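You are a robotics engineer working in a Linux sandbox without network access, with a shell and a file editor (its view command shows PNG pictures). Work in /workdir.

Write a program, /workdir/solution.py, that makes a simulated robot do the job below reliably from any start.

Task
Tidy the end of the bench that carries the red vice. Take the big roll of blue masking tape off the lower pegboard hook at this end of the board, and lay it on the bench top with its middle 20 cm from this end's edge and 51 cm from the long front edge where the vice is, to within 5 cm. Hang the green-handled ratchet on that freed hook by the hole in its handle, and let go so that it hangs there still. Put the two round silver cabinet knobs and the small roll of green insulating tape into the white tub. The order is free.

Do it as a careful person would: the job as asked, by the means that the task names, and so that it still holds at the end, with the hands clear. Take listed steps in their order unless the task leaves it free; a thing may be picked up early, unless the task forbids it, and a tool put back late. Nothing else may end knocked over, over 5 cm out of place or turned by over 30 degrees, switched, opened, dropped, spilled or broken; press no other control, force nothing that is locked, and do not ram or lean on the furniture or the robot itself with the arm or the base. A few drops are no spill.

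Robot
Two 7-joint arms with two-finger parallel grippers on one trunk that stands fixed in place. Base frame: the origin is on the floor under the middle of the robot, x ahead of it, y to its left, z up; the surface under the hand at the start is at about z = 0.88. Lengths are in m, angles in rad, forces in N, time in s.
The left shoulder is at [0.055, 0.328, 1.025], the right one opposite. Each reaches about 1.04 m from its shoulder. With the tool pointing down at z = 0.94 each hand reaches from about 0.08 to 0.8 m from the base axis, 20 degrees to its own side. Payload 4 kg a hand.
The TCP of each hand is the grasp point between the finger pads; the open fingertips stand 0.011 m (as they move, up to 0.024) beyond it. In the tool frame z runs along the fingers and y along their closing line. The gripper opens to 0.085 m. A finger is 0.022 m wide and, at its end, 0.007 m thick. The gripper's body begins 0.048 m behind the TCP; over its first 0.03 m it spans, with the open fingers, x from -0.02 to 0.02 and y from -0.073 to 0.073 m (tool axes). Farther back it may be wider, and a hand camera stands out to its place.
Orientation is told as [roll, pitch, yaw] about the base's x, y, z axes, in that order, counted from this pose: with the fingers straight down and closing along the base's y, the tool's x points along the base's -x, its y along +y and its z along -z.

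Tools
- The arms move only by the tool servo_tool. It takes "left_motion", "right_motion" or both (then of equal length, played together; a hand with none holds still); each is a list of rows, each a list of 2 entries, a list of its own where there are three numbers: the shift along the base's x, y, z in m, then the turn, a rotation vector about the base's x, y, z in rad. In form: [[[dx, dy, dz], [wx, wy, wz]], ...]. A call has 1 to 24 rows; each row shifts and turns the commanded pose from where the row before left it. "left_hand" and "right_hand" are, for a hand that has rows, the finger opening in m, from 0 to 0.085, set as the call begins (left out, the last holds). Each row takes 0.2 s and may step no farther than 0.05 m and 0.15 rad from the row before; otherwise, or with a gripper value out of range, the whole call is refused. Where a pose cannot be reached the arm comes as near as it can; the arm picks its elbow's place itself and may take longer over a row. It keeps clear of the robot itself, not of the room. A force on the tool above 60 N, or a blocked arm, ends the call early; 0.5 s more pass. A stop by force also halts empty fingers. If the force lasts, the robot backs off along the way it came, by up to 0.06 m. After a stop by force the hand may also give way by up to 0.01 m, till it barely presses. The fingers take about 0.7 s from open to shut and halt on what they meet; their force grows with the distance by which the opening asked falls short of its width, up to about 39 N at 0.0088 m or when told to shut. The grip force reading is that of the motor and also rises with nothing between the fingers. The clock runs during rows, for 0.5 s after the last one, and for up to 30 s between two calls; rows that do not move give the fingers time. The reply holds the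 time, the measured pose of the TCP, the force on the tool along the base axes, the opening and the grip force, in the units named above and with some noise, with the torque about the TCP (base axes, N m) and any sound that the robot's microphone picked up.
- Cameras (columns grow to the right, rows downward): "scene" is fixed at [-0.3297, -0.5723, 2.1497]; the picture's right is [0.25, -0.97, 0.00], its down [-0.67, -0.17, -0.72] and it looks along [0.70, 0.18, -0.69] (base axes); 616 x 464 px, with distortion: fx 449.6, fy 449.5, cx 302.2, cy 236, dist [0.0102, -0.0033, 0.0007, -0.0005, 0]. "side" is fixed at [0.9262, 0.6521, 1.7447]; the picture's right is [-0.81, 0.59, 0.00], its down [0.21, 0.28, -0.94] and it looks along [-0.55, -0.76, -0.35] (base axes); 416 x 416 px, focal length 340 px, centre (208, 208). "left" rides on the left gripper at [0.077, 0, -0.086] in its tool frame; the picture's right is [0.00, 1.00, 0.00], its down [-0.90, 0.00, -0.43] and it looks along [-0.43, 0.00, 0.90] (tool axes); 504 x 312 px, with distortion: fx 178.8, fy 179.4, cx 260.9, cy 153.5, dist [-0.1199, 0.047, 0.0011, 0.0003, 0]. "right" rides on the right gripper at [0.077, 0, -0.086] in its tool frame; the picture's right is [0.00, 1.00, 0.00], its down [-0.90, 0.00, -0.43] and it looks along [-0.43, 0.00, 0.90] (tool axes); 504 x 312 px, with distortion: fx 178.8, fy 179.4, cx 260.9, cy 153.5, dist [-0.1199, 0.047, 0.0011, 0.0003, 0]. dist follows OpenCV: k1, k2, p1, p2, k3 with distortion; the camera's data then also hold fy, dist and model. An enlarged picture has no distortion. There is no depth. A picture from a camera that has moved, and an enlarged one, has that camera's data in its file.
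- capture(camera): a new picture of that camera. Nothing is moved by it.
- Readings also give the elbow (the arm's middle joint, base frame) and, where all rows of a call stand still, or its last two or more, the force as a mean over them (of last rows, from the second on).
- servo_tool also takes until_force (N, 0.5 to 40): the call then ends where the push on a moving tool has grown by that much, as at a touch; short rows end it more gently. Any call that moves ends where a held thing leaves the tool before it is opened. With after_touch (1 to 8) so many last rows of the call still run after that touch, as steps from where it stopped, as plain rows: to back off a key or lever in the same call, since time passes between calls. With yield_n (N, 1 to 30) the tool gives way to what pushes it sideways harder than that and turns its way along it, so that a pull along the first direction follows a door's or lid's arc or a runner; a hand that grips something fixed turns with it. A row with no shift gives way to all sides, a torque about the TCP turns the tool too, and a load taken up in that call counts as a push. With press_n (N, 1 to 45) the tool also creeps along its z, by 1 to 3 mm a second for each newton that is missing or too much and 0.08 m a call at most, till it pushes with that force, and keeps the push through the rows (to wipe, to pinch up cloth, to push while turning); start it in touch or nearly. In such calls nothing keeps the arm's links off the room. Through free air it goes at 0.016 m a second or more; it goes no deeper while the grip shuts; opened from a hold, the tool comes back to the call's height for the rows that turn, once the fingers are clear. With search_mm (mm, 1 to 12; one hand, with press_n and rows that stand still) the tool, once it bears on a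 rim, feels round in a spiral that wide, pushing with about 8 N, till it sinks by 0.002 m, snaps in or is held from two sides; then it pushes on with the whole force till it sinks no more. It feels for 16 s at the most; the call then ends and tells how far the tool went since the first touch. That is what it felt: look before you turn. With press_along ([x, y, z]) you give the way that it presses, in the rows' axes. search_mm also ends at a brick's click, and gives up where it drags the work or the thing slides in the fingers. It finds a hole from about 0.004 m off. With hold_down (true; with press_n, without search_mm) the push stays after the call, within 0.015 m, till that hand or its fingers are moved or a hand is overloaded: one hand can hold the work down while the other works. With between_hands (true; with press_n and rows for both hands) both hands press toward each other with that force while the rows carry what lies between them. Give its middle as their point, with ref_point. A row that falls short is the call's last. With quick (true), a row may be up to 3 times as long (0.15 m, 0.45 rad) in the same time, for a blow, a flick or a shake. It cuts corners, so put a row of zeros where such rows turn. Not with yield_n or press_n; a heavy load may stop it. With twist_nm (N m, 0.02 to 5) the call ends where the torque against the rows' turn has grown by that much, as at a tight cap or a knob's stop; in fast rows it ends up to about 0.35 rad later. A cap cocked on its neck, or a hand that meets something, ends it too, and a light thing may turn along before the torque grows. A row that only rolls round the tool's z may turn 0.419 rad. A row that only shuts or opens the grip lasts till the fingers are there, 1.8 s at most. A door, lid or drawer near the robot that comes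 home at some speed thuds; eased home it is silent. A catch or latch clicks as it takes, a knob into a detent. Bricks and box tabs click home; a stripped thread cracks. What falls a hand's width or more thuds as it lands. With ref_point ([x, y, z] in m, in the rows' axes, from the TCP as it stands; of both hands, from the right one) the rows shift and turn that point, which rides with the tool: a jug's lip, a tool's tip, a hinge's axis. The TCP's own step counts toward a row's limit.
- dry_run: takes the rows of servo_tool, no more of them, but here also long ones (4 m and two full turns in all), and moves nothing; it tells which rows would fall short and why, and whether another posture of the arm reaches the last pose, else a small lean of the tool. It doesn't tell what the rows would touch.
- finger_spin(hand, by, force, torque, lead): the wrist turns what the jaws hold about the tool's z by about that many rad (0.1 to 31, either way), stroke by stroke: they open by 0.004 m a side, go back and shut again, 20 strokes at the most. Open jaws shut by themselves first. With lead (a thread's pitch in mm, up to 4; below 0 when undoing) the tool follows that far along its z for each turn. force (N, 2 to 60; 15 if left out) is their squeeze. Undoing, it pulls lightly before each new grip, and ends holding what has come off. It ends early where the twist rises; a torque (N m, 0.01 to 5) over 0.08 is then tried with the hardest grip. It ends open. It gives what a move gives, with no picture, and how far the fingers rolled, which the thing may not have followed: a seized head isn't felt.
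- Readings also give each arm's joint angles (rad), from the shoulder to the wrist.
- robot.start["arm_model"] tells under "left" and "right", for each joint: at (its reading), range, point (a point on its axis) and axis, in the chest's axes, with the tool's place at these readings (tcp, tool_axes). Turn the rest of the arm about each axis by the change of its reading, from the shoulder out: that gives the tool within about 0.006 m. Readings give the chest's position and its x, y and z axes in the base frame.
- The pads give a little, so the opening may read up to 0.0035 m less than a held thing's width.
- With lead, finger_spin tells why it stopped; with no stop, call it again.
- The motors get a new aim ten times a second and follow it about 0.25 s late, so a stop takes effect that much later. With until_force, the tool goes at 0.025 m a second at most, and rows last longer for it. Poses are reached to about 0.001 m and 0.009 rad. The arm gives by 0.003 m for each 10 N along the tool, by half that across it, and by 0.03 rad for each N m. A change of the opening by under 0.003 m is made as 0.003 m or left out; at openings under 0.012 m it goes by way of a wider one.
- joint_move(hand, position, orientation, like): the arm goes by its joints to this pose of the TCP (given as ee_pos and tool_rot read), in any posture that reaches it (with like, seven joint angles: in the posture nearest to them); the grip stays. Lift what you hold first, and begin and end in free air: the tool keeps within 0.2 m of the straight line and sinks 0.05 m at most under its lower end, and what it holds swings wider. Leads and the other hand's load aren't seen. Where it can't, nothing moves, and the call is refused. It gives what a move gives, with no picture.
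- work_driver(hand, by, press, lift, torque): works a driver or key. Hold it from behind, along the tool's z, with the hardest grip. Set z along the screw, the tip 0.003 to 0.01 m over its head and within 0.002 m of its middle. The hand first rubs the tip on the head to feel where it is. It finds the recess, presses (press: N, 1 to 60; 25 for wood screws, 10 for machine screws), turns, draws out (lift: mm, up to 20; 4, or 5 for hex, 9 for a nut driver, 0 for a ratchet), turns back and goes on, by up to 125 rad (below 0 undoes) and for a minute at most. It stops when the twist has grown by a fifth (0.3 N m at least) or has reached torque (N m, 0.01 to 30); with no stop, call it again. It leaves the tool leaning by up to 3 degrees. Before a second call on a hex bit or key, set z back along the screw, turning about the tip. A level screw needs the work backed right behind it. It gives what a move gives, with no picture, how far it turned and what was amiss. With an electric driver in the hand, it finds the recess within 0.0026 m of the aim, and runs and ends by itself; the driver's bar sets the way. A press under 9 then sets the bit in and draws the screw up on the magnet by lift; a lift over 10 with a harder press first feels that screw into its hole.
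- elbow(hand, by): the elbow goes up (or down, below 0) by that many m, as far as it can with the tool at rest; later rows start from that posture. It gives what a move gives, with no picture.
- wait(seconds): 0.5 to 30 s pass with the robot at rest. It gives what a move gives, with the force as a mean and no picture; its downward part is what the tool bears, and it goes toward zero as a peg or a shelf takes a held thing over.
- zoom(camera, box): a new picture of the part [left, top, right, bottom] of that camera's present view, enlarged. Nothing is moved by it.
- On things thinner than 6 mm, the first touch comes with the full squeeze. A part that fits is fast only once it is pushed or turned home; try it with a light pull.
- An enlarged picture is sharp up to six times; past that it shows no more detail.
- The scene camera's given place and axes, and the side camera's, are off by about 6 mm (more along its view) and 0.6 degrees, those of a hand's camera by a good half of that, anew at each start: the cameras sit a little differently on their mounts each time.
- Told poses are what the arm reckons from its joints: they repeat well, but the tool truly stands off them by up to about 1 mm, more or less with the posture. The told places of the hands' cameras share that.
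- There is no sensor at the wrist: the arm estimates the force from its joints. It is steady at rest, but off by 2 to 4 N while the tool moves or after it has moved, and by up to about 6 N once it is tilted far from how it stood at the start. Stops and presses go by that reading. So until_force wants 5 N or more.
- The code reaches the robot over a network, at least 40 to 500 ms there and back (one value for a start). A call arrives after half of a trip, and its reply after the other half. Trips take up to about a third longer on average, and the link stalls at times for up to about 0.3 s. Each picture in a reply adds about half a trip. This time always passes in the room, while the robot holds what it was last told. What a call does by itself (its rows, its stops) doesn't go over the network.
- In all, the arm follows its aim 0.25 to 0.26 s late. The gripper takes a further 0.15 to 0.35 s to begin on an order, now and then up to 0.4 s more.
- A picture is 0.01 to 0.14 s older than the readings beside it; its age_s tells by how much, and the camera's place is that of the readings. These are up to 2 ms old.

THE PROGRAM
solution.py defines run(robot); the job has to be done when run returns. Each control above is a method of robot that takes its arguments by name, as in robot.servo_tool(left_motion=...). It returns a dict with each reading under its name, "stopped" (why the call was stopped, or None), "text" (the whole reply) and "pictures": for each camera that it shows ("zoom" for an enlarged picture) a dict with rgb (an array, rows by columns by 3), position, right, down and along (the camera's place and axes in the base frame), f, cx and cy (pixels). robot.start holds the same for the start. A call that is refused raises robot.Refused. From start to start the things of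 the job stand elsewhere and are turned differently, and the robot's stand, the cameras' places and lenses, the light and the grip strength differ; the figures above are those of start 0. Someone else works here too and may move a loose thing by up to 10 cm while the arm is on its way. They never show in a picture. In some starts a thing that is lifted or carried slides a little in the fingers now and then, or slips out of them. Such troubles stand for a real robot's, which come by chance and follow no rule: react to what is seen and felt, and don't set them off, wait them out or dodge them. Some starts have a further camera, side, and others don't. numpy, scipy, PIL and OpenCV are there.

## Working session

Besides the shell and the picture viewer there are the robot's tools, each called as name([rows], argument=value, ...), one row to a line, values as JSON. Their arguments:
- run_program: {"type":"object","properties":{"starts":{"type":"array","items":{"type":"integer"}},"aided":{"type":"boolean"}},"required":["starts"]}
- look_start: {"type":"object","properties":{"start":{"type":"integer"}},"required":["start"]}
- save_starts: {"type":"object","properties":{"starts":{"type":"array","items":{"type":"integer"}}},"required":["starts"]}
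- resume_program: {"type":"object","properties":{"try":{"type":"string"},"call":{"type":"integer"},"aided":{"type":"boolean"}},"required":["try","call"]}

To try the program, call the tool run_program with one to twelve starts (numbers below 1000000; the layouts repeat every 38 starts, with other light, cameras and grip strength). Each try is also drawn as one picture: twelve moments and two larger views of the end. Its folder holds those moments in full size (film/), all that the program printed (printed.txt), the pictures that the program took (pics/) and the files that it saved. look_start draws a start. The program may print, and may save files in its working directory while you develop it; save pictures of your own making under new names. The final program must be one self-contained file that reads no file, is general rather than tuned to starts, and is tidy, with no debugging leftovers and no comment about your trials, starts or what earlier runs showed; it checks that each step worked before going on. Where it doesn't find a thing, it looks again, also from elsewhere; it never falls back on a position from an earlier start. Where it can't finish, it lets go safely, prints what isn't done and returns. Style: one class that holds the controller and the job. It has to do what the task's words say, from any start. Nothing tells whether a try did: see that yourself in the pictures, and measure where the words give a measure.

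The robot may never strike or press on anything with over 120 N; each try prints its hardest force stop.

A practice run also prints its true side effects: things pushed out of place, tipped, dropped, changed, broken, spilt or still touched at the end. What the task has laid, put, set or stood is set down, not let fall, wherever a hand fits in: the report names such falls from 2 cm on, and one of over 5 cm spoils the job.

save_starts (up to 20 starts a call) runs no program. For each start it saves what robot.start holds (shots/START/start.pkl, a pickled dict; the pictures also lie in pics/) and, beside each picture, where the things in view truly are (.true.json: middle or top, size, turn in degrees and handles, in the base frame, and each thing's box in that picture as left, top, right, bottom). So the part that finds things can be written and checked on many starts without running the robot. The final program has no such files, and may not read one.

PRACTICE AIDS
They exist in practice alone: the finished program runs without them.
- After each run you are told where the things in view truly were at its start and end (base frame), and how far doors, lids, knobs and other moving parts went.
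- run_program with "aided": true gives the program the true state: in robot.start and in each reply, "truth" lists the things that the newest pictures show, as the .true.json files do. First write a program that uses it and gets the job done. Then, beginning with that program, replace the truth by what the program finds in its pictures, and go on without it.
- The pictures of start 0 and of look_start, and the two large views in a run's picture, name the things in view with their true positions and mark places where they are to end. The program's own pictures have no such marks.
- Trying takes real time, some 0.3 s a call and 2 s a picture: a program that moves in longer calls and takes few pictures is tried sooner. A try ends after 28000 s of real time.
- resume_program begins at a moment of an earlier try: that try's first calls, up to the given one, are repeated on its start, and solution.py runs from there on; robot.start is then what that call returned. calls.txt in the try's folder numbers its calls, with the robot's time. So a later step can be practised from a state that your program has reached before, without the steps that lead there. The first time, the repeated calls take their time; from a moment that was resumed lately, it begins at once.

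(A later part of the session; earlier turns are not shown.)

```bash
cd /workdir; sed -n 1,420p main.py
```

```text
"""Tidies the end of the workbench with the right arm and its hand camera.

Poses are 4 x 4 matrices in the base frame. A thing's own frame lies in its underside. A solid is
(shape, low corner, high corner); its shape is 'box', or the axis 'x' or 'z' of a cylinder.
"""
import itertools
from collections import Counter

import cv2
import numpy as np
from numpy.linalg import inv, norm
from scipy.optimize import least_squares
from scipy.spatial.transform import Rotation

BENCH = 0.88
UP = np.array([0.0, 0.0, 1.0])
SHOULDER = np.array([0.055, -0.328, 1.025])
UPPER_ARM, FOREARM, WRIST = 0.421, 0.314, 0.31
PALM = [('box', (-0.02, -0.068, -0.095), (0.02, 0.068, -0.055)),
        ('box', (-0.054, -0.016, -0.122), (0.098, 0.016, -0.084)),
        ('box', (0.035, -0.046, -0.165), (0.077, 0.046, -0.137)),
        ('z', (-0.045, -0.045, -0.36), (0.045, 0.045, -0.085))]
TO_BOARD = -np.pi / 2
EYE_HEIGHT = 0.39
TRIES = 9
ROUNDS = 24
COUNTS = {'tub': 1, 'ratchet': 1, 'roll': 1, 'tape': 1, 'knob': 2}

# Where the camera surveys the bench from: x, y, how far aside of that it looks, and the hand's heading.
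STATIONS = [(0.46, -0.40, 0, 0, 1.0), (0.46, -0.22, 0, 0, TO_BOARD), (0.30, -0.22, 0, 0, TO_BOARD),
            (0.30, -0.40, 0, 0, TO_BOARD), (0.30, -0.58, 0, -0.06, TO_BOARD),
            (0.44, -0.57, 0.02, -0.07, TO_BOARD), (0.56, -0.55, 0.06, -0.08, TO_BOARD),
            (0.60, -0.40, 0.06, 0, TO_BOARD), (0.61, -0.22, 0.07, 0, TO_BOARD), (0.46, -0.40, 0, 0, TO_BOARD)]
MORE_STATIONS = [(0.54, -0.30, 0.1, -0.06, 0), (0.62, -0.12, 0.15, -0.15, -0.6), (0.44, -0.12, 0, -0.1, -0.8),
                 (0.24, -0.30, 0, 0, -0.8), (0.26, -0.54, 0, -0.16, -1.2), (0.42, -0.54, 0.05, -0.2, -1.2),
                 (0.56, -0.56, 0.2, -0.12, -0.6)]
# The hand's shifts for looking at the roll on its hook and at the prongs: a first set, and one for looking again.
ROLL_LOOKOUTS = (((-0.06, 0.2, 0.01), (-0.02, 0.2, -0.06), (-0.1, 0.2, -0.06)),
                 ((-0.01, 0.25, -0.02), (-0.07, 0.25, -0.1), (-0.14, 0.24, -0.02)))
PRONG_LOOKOUTS = (((0.05, 0, 0), (-0.05, 0, 0), (0, 0, 0.01)),
                  ((0.03, 0.015, -0.015), (-0.075, 0.01, -0.005), (-0.025, 0.02, 0)))

# Measured from the corner where the bench top's end edge meets its front edge.
ROLL_GOAL = np.array([0.20, -0.51, 0.0])
ROLL_AREA = np.array([0.20, -0.672, 0.71])
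PRONG_AREA = np.array([0.202, -0.615, 0.767])
PRONG_SLOPE = np.radians(65.8)
FURNITURE = [
    ('box', (0.080, -0.172, 0.000), (0.200, 0.000, 0.015)),    # vice: foot, body, jaws, screw
    ('box', (0.105, -0.170, 0.000), (0.175, -0.065, 0.080)),
    ('box', (0.085, -0.068, 0.050), (0.195, 0.005, 0.140)),
    ('box', (0.060, 0.000, 0.010), (0.220, 0.140, 0.090)),
    ('box', (0.495, -0.390, 0.000), (0.645, -0.250, 0.055)),   # grinder: foot, switch, rest, post, shield
    ('box', (0.550, -0.250, 0.010), (0.590, -0.232, 0.045)),
    ('box', (0.400, -0.240, 0.089), (0.460, -0.204, 0.106)),
    ('box', (0.422, -0.230, 0.055), (0.438, -0.212, 0.100)),
    ('box', (0.393, -0.275, 0.190), (0.467, -0.242, 0.225)),
    ('x', (0.407, -0.415, 0.030), (0.453, -0.225, 0.220)),     # its near wheel, motor, far wheel
    ('x', (0.453, -0.382, 0.063), (0.687, -0.258, 0.187)),
    ('x', (0.680, -0.440, 0.005), (0.740, -0.200, 0.245)),
    ('box', (-0.100, -0.800, 0.000), (1.000, -0.700, 1.200)),  # wall and pegboard
]

SOLIDS = {
    'tape': [('z', (-0.031, -0.031, 0), (0.031, 0.031, 0.019))],
    'roll': [('z', (-0.056, -0.056, 0), (0.056, 0.056, 0.025))],
    'knob': [('z', (-0.016, -0.016, 0), (0.016, 0.016, 0.012)),
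             ('z', (-0.011, -0.011, 0.012), (0.011, 0.011, 0.025))],
    'fallen knob': [('z', (-0.016, -0.016, 0), (0.016, 0.016, 0.03))],
    'tub': [('box', (-0.069, -0.055, 0), (0.069, 0.055, 0.05))],
    'ratchet': [('box', (-0.1, -0.0145, 0), (0.004, 0.0145, 0.022)),
                ('box', (0.004, -0.007, 0.005), (0.067, 0.007, 0.017)),
                ('z', (0.0665, -0.0165, 0), (0.0995, 0.0165, 0.032))],
}
# The tub as a hand inside it meets it, and the discs (offset, radius) that a thing and the fingers take up there.
TUB_WALLS = [('box', (-0.12, -0.11, -0.1), (-0.062, 0.11, 0.05)), ('box', (0.062, -0.11, -0.1), (0.12, 0.11, 0.05)),
             ('box', (-0.12, -0.11, -0.1), (0.12, -0.052, 0.05)), ('box', (-0.12, 0.052, -0.1), (0.12, 0.11, 0.05))]
TUB_FLOOR = 0.003
TUB_SPOTS = 0.005 * (np.arange(-8, 9)[:, None] + 1j * np.arange(-6, 7)).ravel()
FOOTPRINTS = {'tape': ((0, 0.031), (0.038, 0.011)), 'knob': ((0, 0.016), (0.0215, 0.011), (-0.0215, 0.011))}
RELEASE_HEIGHTS = (0, 0.006, 0.012)
# Points on a thing's top at which the fingertips can draw it along.
TOPS = {'knob': [(0, 0, 0.025)], 'ratchet': [(-0.06, 0, 0.022), (-0.03, 0, 0.022), (0.083, 0, 0.032)],
        'tape': [(0.025 * np.cos(a), 0.025 * np.sin(a), 0.019) for a in np.arange(12) * np.pi / 6],
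        'roll': [(0.047 * np.cos(a), 0.047 * np.sin(a), 0.025) for a in np.arange(12) * np.pi / 6]}

# How things look: (cue, height, weight, outline, sizes). Cues are colours, 'edge', 'shade' (darker than the
# surroundings) and 'parallax' (unlike from view to view, as what stands on the bench is). Outlines are 'band'
# (inner and outer radius), 'bar' (two ends and half width), 'rim' (outer half sides and thickness), and for
# edges 'circle' (centre and radius), 'sides' (two ends and half width) and 'frame' (half sides).
LOOKS = {
    'tape': [('green', 0.019, 1.0, 'band', (0.020, 0.030)),
             ('green', 0.019, -0.7, 'band', (0.012, 0.0195)),
             ('green', 0.019, -0.3, 'band', (0.032, 0.036))],
    'roll': [('blue', 0.025, 1.0, 'band', (0.041, 0.056)),
             ('blue', 0.025, -0.6, 'band', (0.033, 0.041)),
             ('blue', 0.025, -0.4, 'band', (0.056, 0.064))],
    'knob': [('grey', 0.012, 0.3, 'band', (0, 0.015)),
             ('grey', 0.006, -0.2, 'band', (0.019, 0.024)),
             ('edge', 0.025, 0.45, 'circle', (0, 0.008)),
             ('edge', 0.007, 0.45, 'circle', (0, 0.0158))],
    'fallen knob': [('parallax', 0, 0.6, 'band', (0, 0.017)),
                    ('parallax', 0, -0.5, 'band', (0.025, 0.031)),
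                    ('grey', 0.025, 0.25, 'band', (0, 0.01)),
                    ('shade', 0.012, 0.25, 'band', (0, 0.016)),
                    ('shade', 0.006, -0.15, 'band', (0.019, 0.024)),
                    ('edge', 0.014, 0.4, 'circle', (0, 0.0158))],
    'tub': [('pale', 0.05, 0.7, 'rim', (0.066, 0.055, 0.008)),
            ('pale', 0.05, -0.5, 'rim', (0.076, 0.062, 0.007)),
            ('edge', 0.05, 0.4, 'frame', (0.069, 0.055)),
            ('edge', 0.05, 0.2, 'frame', (0.062, 0.052))],
    'ratchet': [('green', 0.0195, 0.25, 'bar', (-0.098, -0.083, 0.012)),
                ('green', 0.0195, 0.35, 'bar', (-0.0215, 0.0035, 0.0105)),
                ('green', 0.0195, -0.3, 'bar', (-0.0825, -0.0215, 0.02)),
                ('dark', 0.0195, 0.3, 'bar', (-0.0825, -0.0215, 0.013)),
                ('edge', 0.011, 0.3, 'circle', (0.083, 0.0163)),
                ('edge', 0.011, 0.2, 'sides', (0.006, 0.06, 0.007))],
}
RADIUS = {'tape': 0.036, 'roll': 0.064, 'knob': 0.025, 'fallen knob': 0.032, 'tub': 0.096, 'ratchet': 0.105}
SYMMETRY = {'tub': np.pi, 'ratchet': 2 * np.pi}
CLOSE_MATCH = {'tape': 0.45, 'roll': 0.45, 'knob': 0.45, 'fallen knob': 0.25, 'tub': 0.55, 'ratchet': 0.6}
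MATCH = {'tape': 0.5, 'roll': 0.5, 'knob': 0.58, 'fallen knob': 0.66, 'tub': 0.8, 'ratchet': 0.78}

# Half outlines: the prongs' upturned tips from their tops down, and the ratchet's handle from its hole.
PRONG_GAP = 0.0223
PRONG_STROKES = [[(0.0087, -0.017, 0), (0.0087, -0.0008, 0), (0.0112, 0, 0), (0.0136, -0.0008, 0),
                  (0.0136, -0.017, 0)]]
HANDLE_STROKES = [[(0, 0.01, 0.009), (0.0041, 0.01, 0.0086), (0.0077, 0.0097, 0.0076), (0.0107, 0.009, 0.0061),
                   (0.0128, 0.008, 0.0043), (0.014, 0.0065, 0.0024), (0.0145, 0.003, 0), (0.0145, -0.01, 0)]]

# Finger openings: on the way in, the least and most while holding, and on letting go.
OPENINGS = {'tape': (0.030, 0.009, 0.023, 0.026), 'roll': (0.042, 0.012, 0.026, 0.036),
            'knob': (0.041, 0.026, 0.036, 0.037), 'fallen knob': (0.050, 0.020, 0.036, 0.037),
            'ratchet': (0.040, 0.009, 0.021, 0.038)}


def sort_of(kind):
    """A fallen knob looks different, but counts as a knob."""
    return kind.split()[-1]


def unit(vector):
    return np.asarray(vector) / norm(vector, axis=-1, keepdims=True)


def ramp(value, start, end):
    return np.clip((value - start) / (end - start), 0, 1)


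def wrap(angle):
    return (angle + np.pi) % (2 * np.pi) - np.pi


def pose(position=(0, 0, 0), turn=(0, 0, 0)):
    result = np.eye(4)
    result[:3, :3], result[:3, 3] = cv2.Rodrigues(np.array(turn, float))[0], position
    return result


def tool_pose(position, heading, lean=0.0, bank=0.0):
    """The hand with its camera toward heading and its fingers leaning that way from straight down."""
    result = pose(position)
    result[:3, :3] = Rotation.from_euler('ZXY', (heading, bank, -lean)).as_matrix() * (1, -1, -1)
    return result


# The ratchet is hung with the hand leaning over its head, so that the camera sees the hole.
HANGING_HOLD = tool_pose((0.04, 0, 0.0235), np.pi, np.radians(55))
HOLE = pose((-0.0875, 0, 0.011))
AIMS = ((0, 0), (-0.0025, 0), (0.0025, 0), (-0.005, 0), (0.005, 0), (0, 0.0025), (0, -0.0025))
# The hole is too deep to pass the prong's bend: it comes to rest this far down the tip, its axis at this slope.
BEND = 0.0155
HANGING_SLOPE = np.radians(45)


def backed(tool, distance):
    return tool @ pose((0, 0, -distance))


def apply(frame, points):
    return np.asarray(points) @ np.swapaxes(frame[..., :3, :3], -1, -2) + frame[..., None, :3, 3]


def turn_between(start, end):
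    return Rotation.from_matrix(end[:3, :3] @ start[:3, :3].T).as_rotvec()


def bearing(position):
    return np.arctan2(position[1] - SHOULDER[1], position[0] - SHOULDER[0])


def tool_angles(tool):
    """Heading, lean and bank; the heading is counted so that it never passes the wrist's stop."""
    heading, bank, lean = Rotation.from_matrix(tool[:3, :3] * (1, -1, -1)).as_euler('ZXY')
    ahead = bearing(backed(tool, WRIST)[:3, 3])
    return np.array([ahead + wrap(heading - ahead), -lean, bank])


def way(*stops, step=0.045):
    """Poses a servo row apart that lead through the stops."""
    poses = []
    for start, end in zip(stops, stops[1:]):
        a, b = (np.r_[stop[:3, 3], tool_angles(stop)] for stop in (start, end))
        rows = 1 + int(max(norm((b - a)[:3]) / step, abs(b - a)[3:].sum() / 0.14))
        poses += [tool_pose(p[:3], *p[3:]) for p in np.linspace(a, b, rows + 1)[1:]]
    return poses


def skin(solids, spacing):
    """Points all over the solids' surfaces, and their middles."""
    clouds = []
    for shape, low, high in solids:
        half = np.subtract(high, low) / 2
        points = np.array(list(itertools.product(
            *(np.linspace(-1, 1, 2 + int(2 * abs(h) / spacing)) for h in half))))
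        points = points[abs(points).max(1) == 1]
        if shape != 'box':
            across = np.arange(3) != 'xyz'.index(shape)
            square = points[:, across]
            points[:, across] *= (abs(square).max(1) / (norm(square, axis=1) + 1e-9))[:, None]
        clouds.append(low + half * (1 + np.vstack([points, np.zeros(3)])))
    return np.vstack(clouds)


def distance(points, solid):
    """Signed distance of each point from the solid."""
    shape, low, high = solid
    half = np.subtract(high, low, dtype=np.float32) / 2
    x, y, z = (abs(points[..., i] - (low[i] + half[i])) for i in range(3))
    if shape == 'x':
        beyond = x - half[0], np.hypot(y, z) - half[1]
    elif shape == 'z':
        beyond = np.hypot(x, y) - half[0], z - half[2]
    else:
        beyond = x - half[0], y - half[1], z - half[2]
    return np.sqrt(sum(np.maximum(b, 0) ** 2 for b in beyond)) + np.minimum(np.max(beyond, axis=0), 0)


def fingertip(opening):
    return np.interp(opening, (0.016, 0.05, 0.085), (0.024, 0.020, 0.011))


def fingers(opening):
    """The solids of both fingers in the tool's frame."""
    tip, pad = fingertip(opening), opening / 2
    parts = [(0.011, pad, pad + 0.0075, tip - 0.006, tip),
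             (0.011, pad, pad + 0.014, tip - 0.042, tip - 0.006),
             (0.020, pad, pad + 0.031, -0.06, tip - 0.043)]
    return [('box', (-x, side * inner, back), (x, side * outer, front))
            for x, inner, outer, back, front in parts for side in (-1, 1)]


def body(opening, held=None, grain=1.0):
    """Points of the hand and its load, in the tool's frame."""
    load = [apply(inv(held[1]), skin(SOLIDS[held[0]], 0.012 * grain))] if held else []
    return np.vstack([skin(fingers(opening)[:4], 0.012 * grain), skin(fingers(opening)[4:], 0.021 * grain),
                      skin(PALM, 0.032 * grain), *load])


def gaps(tools, points, obstacles):
    """The room between the points, carried to each pose, and each obstacle (pose, solid)."""
    points = points.astype(np.float32)
    return np.array([distance(apply((inv(frame) @ tools).astype(np.float32), points), solid).min(-1)
                     for frame, solid in obstacles]).T


def crowding(room):
    return np.exp(-np.maximum(room, -0.02) / 0.004) + 2 * ramp(room, 0.0015, -0.0015)


def ways_out(tool, kind):
    """(two shifts, cost) of the ways to leave a place: along the fingers, upward, or level at first."""
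    back, level = -tool[:3, 2], np.cross(tool[:3, 1], UP)
    slides = [((side * level + 0.003 * UP, side * level + 0.1 * UP), 0.4) for side in (-0.05, 0.05)]
    plain = [((0.05 * back, 0.1 * back), 0), ((0.05 * UP, 0.1 * UP), 0.05), ((0.035 * back, 0.07 * back), 0.5)]
    return plain + slides if kind == 'ratchet' else plain


def elbow_up(tool):
    """The highest place of the elbow for this pose of the tool, and that of the wrist."""
    wrist = backed(tool, WRIST)[:3, 3]
    span, along = norm(wrist - SHOULDER), unit(wrist - SHOULDER)
    cos = np.clip((UPPER_ARM ** 2 + span ** 2 - FOREARM ** 2) / (2 * UPPER_ARM * span), -1, 1)
    return SHOULDER + UPPER_ARM * (along * cos + unit(UP - along * along[2]) * np.sqrt(1 - cos ** 2)), wrist


def reachable(tool, slack=0.0):
    elbow, wrist = elbow_up(tool)
    return (0.245 - slack < norm(wrist - SHOULDER) < 0.712 + slack
            and unit(wrist - elbow) @ tool[:3, 2] > np.cos(1.93 + 6 * slack)
            and abs(tool_angles(tool)[0] - bearing(wrist)) < 2.5 + 20 * slack)


def project(view, points):
    local = (np.asarray(points) - view['camera'][:3, 3]) @ view['camera'][:3, :3]
    return view['centre'] + view['f'] * local[..., :2] / np.maximum(local[..., 2:], 1e-3)


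def sample(view, image, points, outside=0.0):
    pixels = project(view, points).astype(np.float32)
    return cv2.remap(image, pixels[..., 0], pixels[..., 1], cv2.INTER_LINEAR, borderValue=(outside,) * 4)


def cue(colour, name, cell):
    """How well each cell of a map of log colours shows the cue.

    Edges carry twice their direction; parallax gives a value and its square, for their spread between views."""
    r, g, b = np.moveaxis(colour, -1, 0)
    if name == 'green':
        return ramp(g - (r + b) / 2, 0.13, 0.28) * ramp(g - r, -0.15, 0)
    if name == 'blue':
        return ramp(b - np.maximum(r, g), 0, 0.3)
    if name == 'parallax':
        detail = b - cv2.GaussianBlur(b, (0, 0), 0.008 / cell)
        return detail + 1j * detail ** 2
    if name == 'shade':
        return ramp(cv2.GaussianBlur(g, (0, 0), 0.02 / cell) - g, 0.03, 0.25)
    if name == 'edge':
        slope = (cv2.Sobel(colour, cv2.CV_32F, 1, 0) + 1j * cv2.Sobel(colour, cv2.CV_32F, 0, 1)) / 8
        return (slope ** 2).sum(2) / ((abs(slope) ** 2).sum(2) + 0.6 * cell)
    neutral = ramp(r - b, 0.7, 0.45) * ramp(g - r, 0.1, 0)
    return neutral * {'grey': ramp(g - r, -0.5, -0.35), 'dark': ramp(g, 4.35, 3.95),
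                      'pale': ramp(g, 3.7, 4.3)}[name]


def template(outline, sizes, u, v, cell):
    """The outline's weight at the places u, v of the thing's frame."""
    def inside(depth):
        return ramp(depth, -cell / 2, cell / 2)

    def line(offset):
        return np.exp(-0.5 * (offset / max(0.0008, 0.6 * cell)) ** 2)

    a, b, c = (*sizes, 0)[:3]
    if outline == 'band':
        return inside(np.minimum(np.hypot(u, v) - a, b - np.hypot(u, v)))
    if outline == 'bar':
        return inside(np.minimum(u - a, b - u)) * inside(c - abs(v))
    if outline == 'rim':
        depth = np.minimum(a - abs(u), b - abs(v))
        return inside(np.minimum(depth, c - depth))
    if outline == 'circle':
        return line(np.hypot(u - a, v) - b) * np.exp(2j * np.arctan2(v, u - a))
    if outline == 'sides':
        return -line(abs(v) - c) * inside(np.minimum(u - a, b - u))
    return line(abs(u) - a) * inside(b - abs(v)) - line(abs(v) - b) * inside(a - abs(u))


class BenchJob:
    """The controller and the job. A step that goes wrong raises RuntimeError and is taken up anew."""

    def __init__(self, robot):
        self.robot = robot
        self.reading = robot.start
        self.aim = self.tool()
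        self.opening = self.reading['right_opening']
        self.lens = robot.start['pictures']['right']
        self.lens_pose = inv(self.aim) @ self.camera_pose(self.lens)
        self.mount = np.eye(4)      # the camera's true pose in its told one
        self.cast = np.zeros(3)     # its colour cast
        self.corner = None          # of the bench top
        self.things = []            # (kind, pose) of what lies on the bench
        self.in_tub = []            # (kind, pose in the tub's frame)
        self.held = None            # (kind, the tool's pose in the thing's frame)
        self.failed = []            # poses of the tool that are better not tried again
        self.tub_drawn = False
        self.roll_down = False
        self.tip = None             # the frame of the prong's tip that the ratchet goes on
        self.hung = None            # the ratchet's pose on the hook

    # ---------------------------------------------------------------- motion

    def tool(self):
        result = pose(self.reading['right_ee_pos'])
        result[:3, :3] = Rotation.from_euler('xyz', self.reading['right_tool_rot']).as_matrix() * (-1, 1, -1)
        return result

    def follow(self, poses, opening=None, touch=None):
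        """Servos through the poses; tells whether a touch of that many newtons ended the way."""
        options = {} if touch is None else {'until_force': touch}
        if opening is not None:
            self.opening = options['right_hand'] = float(opening)
        for first in range(0, len(poses), 24):
            part = [self.aim] + poses[first:first + 24]
            rows = [[(b - a)[:3, 3].tolist(), turn_between(a, b).tolist()] for a, b in zip(part, part[1:])]
            self.reading = self.robot.servo_tool(right_motion=rows, **options)
            stopped = self.reading['stopped']
            short = norm((self.tool() - part[-1])[:3, 3]) > 0.012 or norm(turn_between(self.tool(), part[-1])) > 0.06
            self.aim = self.tool() if stopped or short else part[-1]
            if self.held and (self.reading['right_opening'] < 0.004 or 'left the tool' in (stopped or '')):
                kind, self.held = self.held[0], None
                raise RuntimeError(f'the {kind} slipped from the fingers')
            if (stopped or short) and touch is None:
                raise RuntimeError(f'the arm was stopped: {stopped}' if stopped else 'the arm fell short')
            if stopped or short:
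                return True
        return False

    def move(self, *stops, step=0.045, opening=None, touch=None):
        return self.follow(way(self.aim, *stops, step=step), opening, touch)

    def set_fingers(self, opening):
        self.follow([self.aim], opening)
        return self.reading['right_opening']

    def travel(self, target, opening=None):
        """Goes to the pose through free air, as low over the bench as its things allow."""
        def lifted(tool, height, slant):
            rise = max(0, height - tool[2, 3])
            steep = slant and tool[2, 2] < -0.8
            return backed(tool, -rise / tool[2, 2]) if steep else pose(rise * UP) @ tool

        def routes():
            for height, slant in itertools.product(np.arange(BENCH + 0.1, BENCH + 0.33, 0.04), (True, False)):
                first, last = lifted(self.aim, height, slant), lifted(target, height, slant)
                yield [first, last, target]
                (x0, y0), (x1, y1) = first[:2, 3], last[:2, 3]
                for x, y in ((x0, y1), (x1, y0), (0.42, y0), (0.42, y1)):
                    middle = tool_pose((x, y, height), *(tool_angles(first) + tool_angles(last)) / 2)
                    yield [first, middle, last, target]
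```

```bash
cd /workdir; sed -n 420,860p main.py
```

```text
                    yield [first, middle, last, target]

        points, obstacles = body(self.opening if opening is None else opening, self.held), self.obstacles()
        wanted = min(0.025, 0.9 * gaps(np.array([self.aim, target]), points, obstacles).min())
        best = (np.inf, None)
        for stops in routes():
            poses = way(self.aim, *stops, step=0.02)
            flaw = 0.005 * sum(not reachable(p, 0.01) for p in poses)
            if flaw < best[0]:
                flaw += max(0, wanted - gaps(np.array(poses), points, obstacles).min())
                best = min(best, (flaw, stops), key=lambda route: route[0])
            if flaw == 0:
                break
        self.move(*best[1], opening=opening)
        sag = elbow_up(self.aim)[0][2] - self.reading['right_elbow'][2]
        if sag > 0.05:
            self.reading = self.robot.elbow(hand='right', by=float(min(sag, 0.4)))

    def unwind(self):
        """Brings the arm into its elbow-up posture, high over the middle of the work."""
        home = tool_pose((0.42, -0.38, BENCH + 0.28), TO_BOARD)
        if self.corner is not None:
            self.travel(home)
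        ahead = float(bearing(home[:3, 3]))
        self.reading = self.robot.joint_move(
            hand='right', position=home[:3, 3].tolist(),
            orientation=Rotation.from_matrix(home[:3, :3] * (-1, 1, -1)).as_euler('xyz').tolist(),
            like=[ahead, 0.2, 0, 1.4, 0, 1.6, TO_BOARD - ahead])
        self.aim = self.tool()

    # ---------------------------------------------------------------- sight

    @staticmethod
    def camera_pose(picture):
        result = np.eye(4)
        result[:3] = np.column_stack([picture[key] for key in ('right', 'down', 'along', 'position')])
        return result

    def look(self, target, zoom):
        """An enlarged picture of the hand's camera around the target."""
        lens = self.lens
        local = apply(inv(self.tool() @ self.lens_pose @ self.mount), [target])
        matrix = np.array([[lens['f'], 0, lens['cx']], [0, lens.get('fy', lens['f']), lens['cy']], [0, 0, 1.0]])
        distortion = np.array(lens.get('dist', np.zeros(5)), float)
        pixel = cv2.projectPoints(local, np.zeros(3), np.zeros(3), matrix, distortion)[0]
        size = np.array(lens['rgb'].shape[1::-1])
        half = size // (2 * zoom)
        middle = np.clip(pixel.ravel(), half, size - half).astype(int)
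        box = np.r_[middle - half, middle + half].astype(int).tolist()
        picture = self.robot.zoom(camera='right', box=box)['pictures']['zoom']
        cover = [(self.tool(), solid) for solid in fingers(self.reading['right_opening'])]
        if self.held:
            cover += [(self.tool() @ inv(self.held[1]), solid) for solid in SOLIDS[self.held[0]]]
        told = self.camera_pose(picture)
        return {'rgb': picture['rgb'], 'f': picture['f'], 'centre': np.array([picture['cx'], picture['cy']]),
                'told': told, 'camera': told @ self.mount, 'cover': cover}

    def look_from(self, tool, target, zoom):
        self.travel(tool)
        return self.look(target, zoom)

    def colours(self, view, blur=0.7):
        smooth = cv2.GaussianBlur(view['rgb'].astype(np.float32), (0, 0), blur)
        return (np.log(smooth + 6) - self.cast).astype(np.float32)

    def uncovered(self, view):
        """One where neither the hand, its load nor the furniture stands in the picture."""
        mask = np.ones(view['rgb'].shape[:2], np.float32)
        for frame, solid in view['cover'] + [(pose(self.corner), solid) for solid in FURNITURE[:-1]]:
            points = apply(frame, skin([solid], 0.03))
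            points = points[apply(inv(view['camera']), points)[:, 2] > 0.02]
            if len(points) > 2:
                cv2.fillConvexPoly(mask, cv2.convexHull(project(view, points).astype(np.int32)), 0)
        return cv2.erode(mask, np.ones((7, 7)))

    def match(self, views, kind, frame, span, cell, angles=(0.0,), count=1):
        """The best (score, pose) pairs of a thing lying in the frame's xy plane, within span of its origin."""
        margin = int(np.ceil(RADIUS[kind] / cell))
        nx, ny = (int(np.ceil(s / cell)) + margin for s in np.broadcast_to(span, 2))
        x, y = np.meshgrid(np.arange(-nx, nx + 1) * cell, np.arange(-ny, ny + 1) * cell)
        maps = {layer[:2]: [0, 0] for layer in LOOKS[kind]}
        for view in views:
            pixel = norm(view['camera'][:3, 3] - frame[:3, 3]) / view['f']
            colours, mask = self.colours(view, max(0.7, 0.35 * cell / pixel)), self.uncovered(view)
            for (name, height), sums in maps.items():
                points = apply(frame, np.dstack([x, y, np.full_like(x, height)]))
                facing = (unit(points - view['camera'][:3, 3]) @ frame[:3, 2]) ** 12
                weight = facing * cv2.erode(sample(view, mask, points), np.ones((3, 3)))
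                sums[0] += weight * cue(sample(view, colours, points), name, cell)
                sums[1] += weight

        def correlate(image, kernel):
            full = cv2.filter2D(image.astype(np.float32), -1, kernel.astype(np.float32))
            return full[margin:-margin, margin:-margin]

        near = np.s_[ny - margin:ny + margin + 1, nx - margin:nx + margin + 1]
        scores = []
        for angle in angles:
            spun = (x[near] + 1j * y[near]) * np.exp(-1j * angle)
            scores.append(0)
            for name, height, share, outline, sizes in LOOKS[kind]:
                total, weight = maps[name, height]
                mean, kernel = total / (weight + 1e-4), template(outline, sizes, spun.real, spun.imag, cell)
                if name == 'edge':
                    kernel = kernel * np.exp(2j * angle)
                elif name == 'parallax':
                    mean = ramp(np.sqrt(abs(mean.imag - mean.real ** 2)), 0.04, 0.12)
                fit = correlate(mean.real, kernel.real) + (name == 'edge' and correlate(mean.imag, kernel.imag))
                seen = correlate(weight / (weight + 1e-4), abs(kernel))
                scores[-1] += share * fit / np.maximum(seen, 0.6 * abs(kernel).sum())
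        best, which = np.max(scores, axis=0), np.argmax(scores, axis=0)
        x, y = x[margin:-margin, margin:-margin], y[margin:-margin, margin:-margin]
        found = []
        for _ in range(count):
            at = np.unravel_index(best.argmax(), best.shape)
            found.append((best[at], frame @ pose((x[at], y[at], 0), angles[which[at]] * UP)))
            best[np.hypot(x - x[at], y - y[at]) < 0.028] = -1
        return found

    def refine(self, views, kind, guess, span=0.012):
        """The score and the exact pose of a thing that lies about at the guess."""
        if kind not in SYMMETRY:
            return self.match(views, kind, guess, span, 0.001)[0]
        guess = self.match(views, kind, guess, span, 0.002, np.arange(-3, 4) * 0.04)[0][1]
        return self.match(views, kind, guess, 0.002, 0.001, np.arange(-2, 3) * 0.012)[0]

    @staticmethod
    def trace(views, frame, strokes, span):
        """Shifts the frame until its strokes, and their mirror images, lie on edges.

        The span is across, upward and in depth as seen. Gives the edges' strength and the shifted frame."""
        lines = [np.linspace(a, b, 2 + int(norm(np.subtract(b, a)) / 0.0008)) * (side, 1, 1)
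                 for stroke in strokes for a, b in zip(stroke, stroke[1:]) for side in (-1, 1)]
        starts, ends = np.vstack([line[:-1] for line in lines]), np.vstack([line[1:] for line in lines])
        ray = unit(frame[:3, 3] - np.mean([view['camera'][:3, 3] for view in views], axis=0))
        basis = np.array([frame[:3, 0], unit(np.cross(ray, frame[:3, 0])), 2.5 * ray])
        span = np.divide(span, (1, 1, 2.5))
        for step, blur in ((0.0007, 2.0), (0.00025, 1.2), (0.0001, 1.0)):
            shifts = np.array(list(itertools.product(*(np.arange(-s, s + step / 2, step) for s in span)))) @ basis
            strength = 0
            for view in views:
                smooth = cv2.GaussianBlur(view['rgb'].astype(np.float32), (0, 0), blur)
                along = unit(project(view, apply(frame, ends)) - project(view, apply(frame, starts)))
                points = apply(frame, (starts + ends) / 2) + shifts[:, None]
                across = sum(weight[:, None] * sample(view, cv2.Sobel(smooth, cv2.CV_32F, *order) / 8, points)
                             for weight, order in ((along[:, 1], (1, 0)), (-along[:, 0], (0, 1))))
                strength = strength + np.log1p(np.minimum(norm(across, axis=-1), 30) / 2).mean(1) / len(views)
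            frame, span = pose(shifts[strength.argmax()]) @ frame, (1.5 * step, 1.5 * step, 2.5 * step)
        return strength.max(), frame

    def station(self, eye, target, heading=TO_BOARD):
        """The tool's pose that shows the target from eye, in the part of the picture that is free of the hand."""
        along = pose(turn=-heading * UP)[:3, :3] @ unit(np.subtract(target, eye))
        lean, bank = np.arcsin(along[0]) + 0.14, np.arctan2(along[1], -along[2])
        return tool_pose(eye, heading, lean, bank) @ pose(-self.lens_pose[:3, 3])

    def calibrate(self, views):
        """Finds how the camera sits on its mount, and its colour cast, from the wood of the bench top."""
        def on_bench(view, pixels, mount):
            camera = view['told'] @ mount
            rays = np.c_[(pixels - view['centre']) / view['f'], np.ones(len(pixels))] @ camera[:3, :3].T
            return camera[:2, 3] + rays[:, :2] * (BENCH - camera[2, 3]) / rays[:, 2:]

        def mismatch(error):
            mount = pose(error[:3], error[3:])
            return np.concatenate([(on_bench(a, p, mount) - on_bench(b, q, mount)).ravel()
                                   for a, p, b, q in pairs])

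        sift, matcher = cv2.SIFT_create(600, contrastThreshold=0.008), cv2.BFMatcher(crossCheck=True)
        features, pairs = [], []
        for view in views:
            keys, codes = sift.detectAndCompute(cv2.GaussianBlur(view['rgb'][..., 0], (0, 0), 0.8), None)
            if len(keys) > 5:
                features.append((view, np.array([key.pt for key in keys]), codes))
        for (a, p, a_codes), (b, q, b_codes) in itertools.combinations(features, 2):
            i, j = np.array([(m.queryIdx, m.trainIdx) for m in matcher.match(a_codes, b_codes)]).T
            near = norm(on_bench(a, p[i], self.mount) - on_bench(b, q[j], self.mount), axis=1) < 0.025
            if near.sum() > 5:
                pairs.append((a, p[i[near]], b, q[j[near]]))
        if len(pairs) < len(views):
            raise RuntimeError('the bench top is not seen well enough')
        error = np.zeros(6)
        for scale in (0.004, 0.0015, 0.0007):
            error = least_squares(mismatch, error, loss='cauchy', f_scale=scale, x_scale=0.003).x
        self.mount = pose(error[:3], error[3:])
        for view in views:
            view['camera'] = view['told'] @ self.mount
        pixels = np.log(np.vstack([view['rgb'][::4, ::4].reshape(-1, 3) for view in views]) + 6.0)
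        warmth = pixels[:, 0] - pixels[:, 2]
        wood = pixels[(warmth > np.median(warmth)) & (pixels[:, 0] > np.median(pixels[:, 0]))]
        self.cast = np.median(wood - wood[:, :1], axis=0) - (0, -0.36, -0.82)

    def find_corner(self, views):
        """The bench top's corner, from the lines where its wood ends."""
        x, y = np.meshgrid(np.arange(0, 0.9, 0.002), np.arange(-0.65, 0.05, 0.002))
        points = np.dstack([x, y, np.full_like(x, BENCH)])
        maps = np.array([sample(view, self.colours(view), points, np.nan) for view in views])
        seen = np.isfinite(maps).sum(0)
        mean = np.nansum(maps, axis=0) / np.maximum(seen, 1)

        def edge(woodiness, seen):
            profile = np.percentile(woodiness, 75, axis=0)
            profile = np.maximum(profile, profile.max() - 1)
            covered = seen.mean(0) > 0.5
            rise = np.convolve((profile[3:] - profile[:-3]) * (covered[3:] & covered[:-3]), (1, 1, 1), 'same')
            if rise.max() < 0.3:
                raise RuntimeError("the bench's edges are not found")
            return rise.argmax()

        end = edge((mean @ (2, 0, -1))[25:240, :230], seen[25:240, :230, 0] > 0)
        beside_vice = np.s_[:150:-1, end + 105:]
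        front = edge((mean @ (1, 0, -1))[beside_vice].T, seen[beside_vice][..., 0].T > 0)
        return np.array([x[0, end] + 0.003, y[-1 - front, 0] - 0.003, BENCH])

    def find_things(self, views, kinds):
        """Notes what lies on the bench. A thing known to be put away has to be seen there more surely."""
        middle, span = pose(self.corner + (0.342, -0.35, 0)), (0.33, 0.34)
        turn = sum(np.arctan2(tub[1, 0], tub[0, 0]) for tub in self.places('tub'))
        self.things = []
        for kind in kinds:
            sort = sort_of(kind)
            angles = turn + np.arange(0, SYMMETRY.get(kind, 0.01), 0.1) - np.pi / 2
            cell, count = (0.002, 10) if sort == 'knob' else (0.004, 2)
            rough = self.match(views, kind, middle, span, cell, angles, count)
            fits = [self.refine(views, kind, place, 0.006) for _, place in rough
                    if not any(self.overlap(kind, place, *thing) for thing in self.things)]
            for score, place in sorted(fits, key=lambda fit: -fit[0]):
                if any(self.overlap(kind, place, *thing) for thing in self.things):
                    continue
                if score > MATCH[kind] + 0.1 and not self.missing(sort):
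                    self.forget(sort)
                if score > MATCH[kind] and self.missing(sort):
                    self.things.append((kind, place))

    def forget(self, kind):
        """Gives up the belief that one thing of this kind is put away."""
        if kind == 'ratchet':
            self.hung = None
        elif self.stowed(kind):
            del self.in_tub[[other for other, _ in self.in_tub].index(kind)]

    def search_tub(self):
        """Notes where the tub stands and what it holds, looking from further places while something is missing."""
        tub, views = self.the('tub'), []
        for x, y in ((0, 0), (-0.08, 0.1), (0.04, 0.13), (-0.12, -0.06)):
            stations = [self.station(tub[:3, 3] + (x - back, y, EYE_HEIGHT), tub[:3, 3], heading)
                        for back in np.arange(0, 0.4, 0.03) for heading in (TO_BOARD, -0.8, 0)]
            views.append(self.look_from(next(filter(reachable, stations), stations[-1]), tub[:3, 3], 3))
            score, seen = self.refine(views, 'tub', tub)
            if score < MATCH['tub']:
                raise RuntimeError('the tub is not where it was seen before')
            tub[:], self.in_tub = seen, []
            for kind, span in (('tape', (0.034, 0.024)), ('knob', (0.048, 0.038)), ('fallen knob', (0.048, 0.038))):
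                for score, place in self.match(views, kind, tub @ pose(TUB_FLOOR * UP), span, 0.001, count=4):
                    spot = inv(tub) @ place
                    new = not any(self.overlap(kind, spot, *thing) for thing in self.in_tub)
                    if new and score > MATCH[kind] and self.missing(sort_of(kind)):
                        self.in_tub.append((sort_of(kind), spot))
            if not any(map(self.missing, FOOTPRINTS)):
                return

    @staticmethod
    def overlap(kind, place, other, other_place):
        """Whether a find is only a part of another thing, or of what the tub holds."""
        local = apply(inv(other_place) @ place, [(0, 0, 0.008)])
        if other == 'tub':
            return (abs(local[0, :2]) < (0.075, 0.061)).all()
        return min(distance(local, solid)[0] for solid in SOLIDS[other]) < 0.008

    def look_around(self, stations):
        """Pictures of the bench from those of the stations where the hand and its load have room."""
        views = []
        for x, y, dx, dy, heading in stations:
            target = (x + dx, y + dy, BENCH)
            tool = self.station((x, y, BENCH + EYE_HEIGHT), target, heading)
            if self.corner is None:
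                self.move(tool)
            elif gaps(tool[None], body(self.opening, self.held), self.obstacles()).min() > 0.015:
                self.travel(tool)
            else:
                continue
            views.append(self.look(target, 2))
        return views

    def survey(self):
        """Looks over this end of the bench, and again from elsewhere if something is missing."""
        views = []
        for stations, kinds in ((STATIONS, COUNTS), (MORE_STATIONS, [*COUNTS, 'fallen knob'])):
            views += self.look_around(stations)
            if self.corner is None:
                self.calibrate(views)
                self.corner = self.find_corner(views)
            self.find_things(views, kinds)
            if self.places('tub') and any(map(self.missing, FOOTPRINTS)):
                self.search_tub()
            if not any(self.missing(kind) for kind in COUNTS if kind != 'roll' or self.roll_down):
                return

    # ---------------------------------------------------------------- planning

    def places(self, kind):
        return [place for other, place in self.things if sort_of(other) == kind]

    def stowed(self, kind):
        return [other for other, _ in self.in_tub].count(kind)

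    def holding(self, kind):
        return self.held is not None and self.held[0] == kind

    def missing(self, kind):
        put_away = self.hung is not None if kind == 'ratchet' else self.stowed(kind)
        return len(self.places(kind)) + self.holding(kind) + put_away < COUNTS[kind]

    def the(self, kind):
        if not self.places(kind):
            raise RuntimeError(f'the {kind} is not found')
        return self.places(kind)[0]

    def obstacles(self, but=None, inside=False):
        """(pose, solid) of the furniture and of all known things, but for the one at this pose.

        The tub is one block, unless the hand is to go inside it."""
        things = self.things + ([] if self.hung is None else [('ratchet', self.hung)])
        things += [(kind, self.the('tub') @ spot) for kind, spot in self.in_tub if inside]
        solids = SOLIDS | {'tub': TUB_WALLS} if inside else SOLIDS
        return ([(pose(self.corner), solid) for solid in FURNITURE]
                + [(place, solid) for kind, place in things if place is not but for solid in solids[kind]])

    @staticmethod
    def holds(kind):
        """The ways to hold a thing, or to set the fingertips on a spot, as poses of the tool in its frame."""
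        leans, width, grips = {
            'tape': ((0, 0.2, -0.2, 0.35, -0.35, 0.6, -0.6), 0.017, [(0, 0.022, 0.005, 0), (0, -0.022, 0.005, 0)]),
            'roll': ((0.3, 0), 0.018, [(0, 0.047, 0.005, 0), (0, -0.047, 0.005, 0)]),
            'knob': ((0, 0.2, -0.2, 0.4, -0.4), 0.032, [(0, 0, 0, 0)]),
            'ratchet': ((0, 0.3, -0.3, 0.55, 0.8), 0.016, [(0.0275, 0, 0, 0), (0.0275, 0, 0, np.pi)]),
            'fingertips': ((0, 0.4, 0.75, 1.05), 0, [(0, 0, 0, 0)]),
        }[kind]
        return [pose((x, y, max(z, 0.015 * abs(lean) * (kind == 'tape'))), heading * UP)
                @ backed(tool_pose((0.01 * np.sin(lean), 0, 0.011 * abs(np.sin(lean))), 0, lean), fingertip(width))
                for lean in leans for x, y, z, heading in grips]

    @staticmethod
    def turned(place, count=24):
        return [place @ pose(turn=angle * UP) for angle in np.arange(count) * 2 * np.pi / count]

    def rank(self, options, hold, opening, load, obstacles, keep=12):
        """(cost, place, way out) for the best of the options (place, cost) that the hand and its load have room at.

        Ever fewer of them are checked ever more finely."""
        places, costs = zip(*options)
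        hand = opening, (load, hold) if load else None
        tools = np.array(places) @ hold
        near = [(frame, solid) for frame, solid in obstacles
                if distance(apply(inv(frame), tools[:, :3, 3]), solid).min() < 0.3]
        twist = wrap(np.arctan2(tools[:, 1, 0], tools[:, 0, 0]) - bearing(tools[:, :3, 3].T)) + 0.8
        costs = costs + 0.02 * twist ** 2 + 0.6 * (1 + tools[:, 2, 2])
        for failed in self.failed:
            costs += 2 * (norm((tools - failed)[:, :3, 3], axis=1) < 0.015) * (tools[:, :3, 0] @ failed[:3, 0] > 0.9)
        order = np.argsort(costs + crowding(gaps(tools, body(*hand), near)).sum(1))
        ways = ((0, i, out, extra) for i in order if reachable(tools[i])
                for out, extra in ways_out(tools[i], load) if reachable(pose(out[1]) @ tools[i], 0.008))
        plans = list(itertools.islice(ways, 320))
        for grain, steps in ((1, 4), (0.35, 10)):
            points, checked = body(*hand, grain), []
            for _, i, out, extra in plans:
                shifts = *np.linspace(0, out[0], steps), *np.linspace(*out, steps)[1:]
                room = gaps(np.array([pose(shift) for shift in shifts]) @ tools[i], points, near).min(0)
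                if room.min() > -0.005:
                    checked.append((costs[i] + extra + crowding(room).sum(), i, out, extra))
            plans = sorted(checked, key=lambda plan: plan[0])[:keep]
        return [(cost, places[i], out) for cost, i, out, _ in plans]

    def overhang(self, tub):
        """How closely the furniture hangs over each spot of the tub."""
        columns = [[(spot.real, spot.imag, z) for z in np.arange(0.05, 0.25, 0.01)] for spot in TUB_SPOTS]
        room = np.min([distance(apply(tub, columns) - self.corner, solid).min(1) for solid in FURNITURE], axis=0)
        return np.minimum(3, np.exp((0.015 - room) / 0.012))

    def open_side(self):
        """Where the tub stands under the furniture: a frame inside it that faces the wall to draw it out by."""
        if self.tub_drawn or not self.places('tub') or len(self.in_tub) == 3:
            return None
        tub = self.the('tub')
        best = (self.overhang(tub).mean() - 0.4, None)
        for side, inset in zip(self.turned(tub, 4), (0.037, 0.027) * 2):
            drawn = pose(0.04 * side[:3, 0]) @ tub
            room = gaps(drawn[None], skin(SOLIDS['tub'], 0.008), self.obstacles(tub)).min()
            option = (self.overhang(drawn).mean() + 0.2 * crowding(room), side @ pose((inset, 0, 0.015)))
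            best = min(best, option, key=lambda choice: choice[0])
        return best[1]

    def tub_places(self, kind):
        """(pose, cost) of good spots in the tub; the cost tells how badly what is still to come then fits in."""
        def costs_of(thing, filled):
            offsets, radii = np.transpose(FOOTPRINTS[thing])
            discs = TUB_SPOTS[:, None, None] + np.exp(1j * np.arange(12) * np.pi / 6)[:, None] * offsets
            rooms = [0.062 - abs(discs.real), 0.052 - abs(discs.imag)]
            rooms += [abs(discs - spot) - FOOTPRINTS[other][0][1] for other, spot in filled]
            return overhung + sum(crowding((room - radii).min(-1)) for room in rooms).min(1)

        def choices(things, filled, count):
            """(own cost, cost of the things after it, spot) for the first thing."""
            costs = costs_of(things[0], filled)
            for i in np.argsort(costs)[:count]:
                later = choices(things[1:], filled + [(things[0], TUB_SPOTS[i])], 16) if things[1:] else []
                yield costs[i], min((own + rest for own, rest, _ in later), default=0), TUB_SPOTS[i]

        tub = self.the('tub')
        overhung = self.overhang(tub)
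        coming = Counter({thing: COUNTS[thing] - self.stowed(thing) for thing in FOOTPRINTS}) - Counter([kind])
        filled = [(other, complex(*spot[:2, 3])) for other, spot in self.in_tub]
        best = sorted(choices([kind, *coming.elements()], filled, 120), key=lambda choice: sum(choice[:2]))[:30]
        return [(tub @ pose((spot.real, spot.imag, TUB_FLOOR + height)), later + 30 * height)
                for _, later, spot in best for height in RELEASE_HEIGHTS]

    def bench_places(self, angles):
        """Poses all over the part of the bench that lies between the vice and the pegboard."""
        return [pose(self.corner + (x, y, 0), angle * UP) for x in np.arange(0.06, 0.46, 0.035)
                for y in np.arange(-0.58, -0.22, 0.035) for angle in angles]

    def destinations(self, kind):
        """(pose, cost) of the places where a thing of this kind may be set down."""
        if kind == 'ratchet':
            options = [(place, 0.3 * abs(place[0, 0]) + abs(place[0, 3] - 0.5))
                       for place in self.bench_places(np.pi / 2 + np.array((-0.3, 0, 0.3)))]
            obstacles = self.obstacles(*self.places(kind)) + [(pose(self.corner + ROLL_GOAL), *SOLIDS['roll'])]
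            plans = self.rank(options, HANGING_HOLD, OPENINGS[kind][0], kind, obstacles, 60)
            if not plans:
                raise RuntimeError('there is no room to lay the ratchet ready')
            return [(place, cost) for cost, place, _ in plans]
        if kind == 'roll':
            spots = [(pose(self.corner + ROLL_GOAL + (x, y, 0)), 25 * np.hypot(x, y))
                     for x, y in itertools.product((-0.024, -0.012, 0, 0.012, 0.024), repeat=2)]
        else:
            spots = self.tub_places(kind)
        return [(place, cost) for spot, cost in spots for place in self.turned(spot)]

    def plan_put(self, kind, hold, options, source=None, inside=False):
        return self.rank(options, hold, OPENINGS[kind][3], kind, self.obstacles(source, inside))
```

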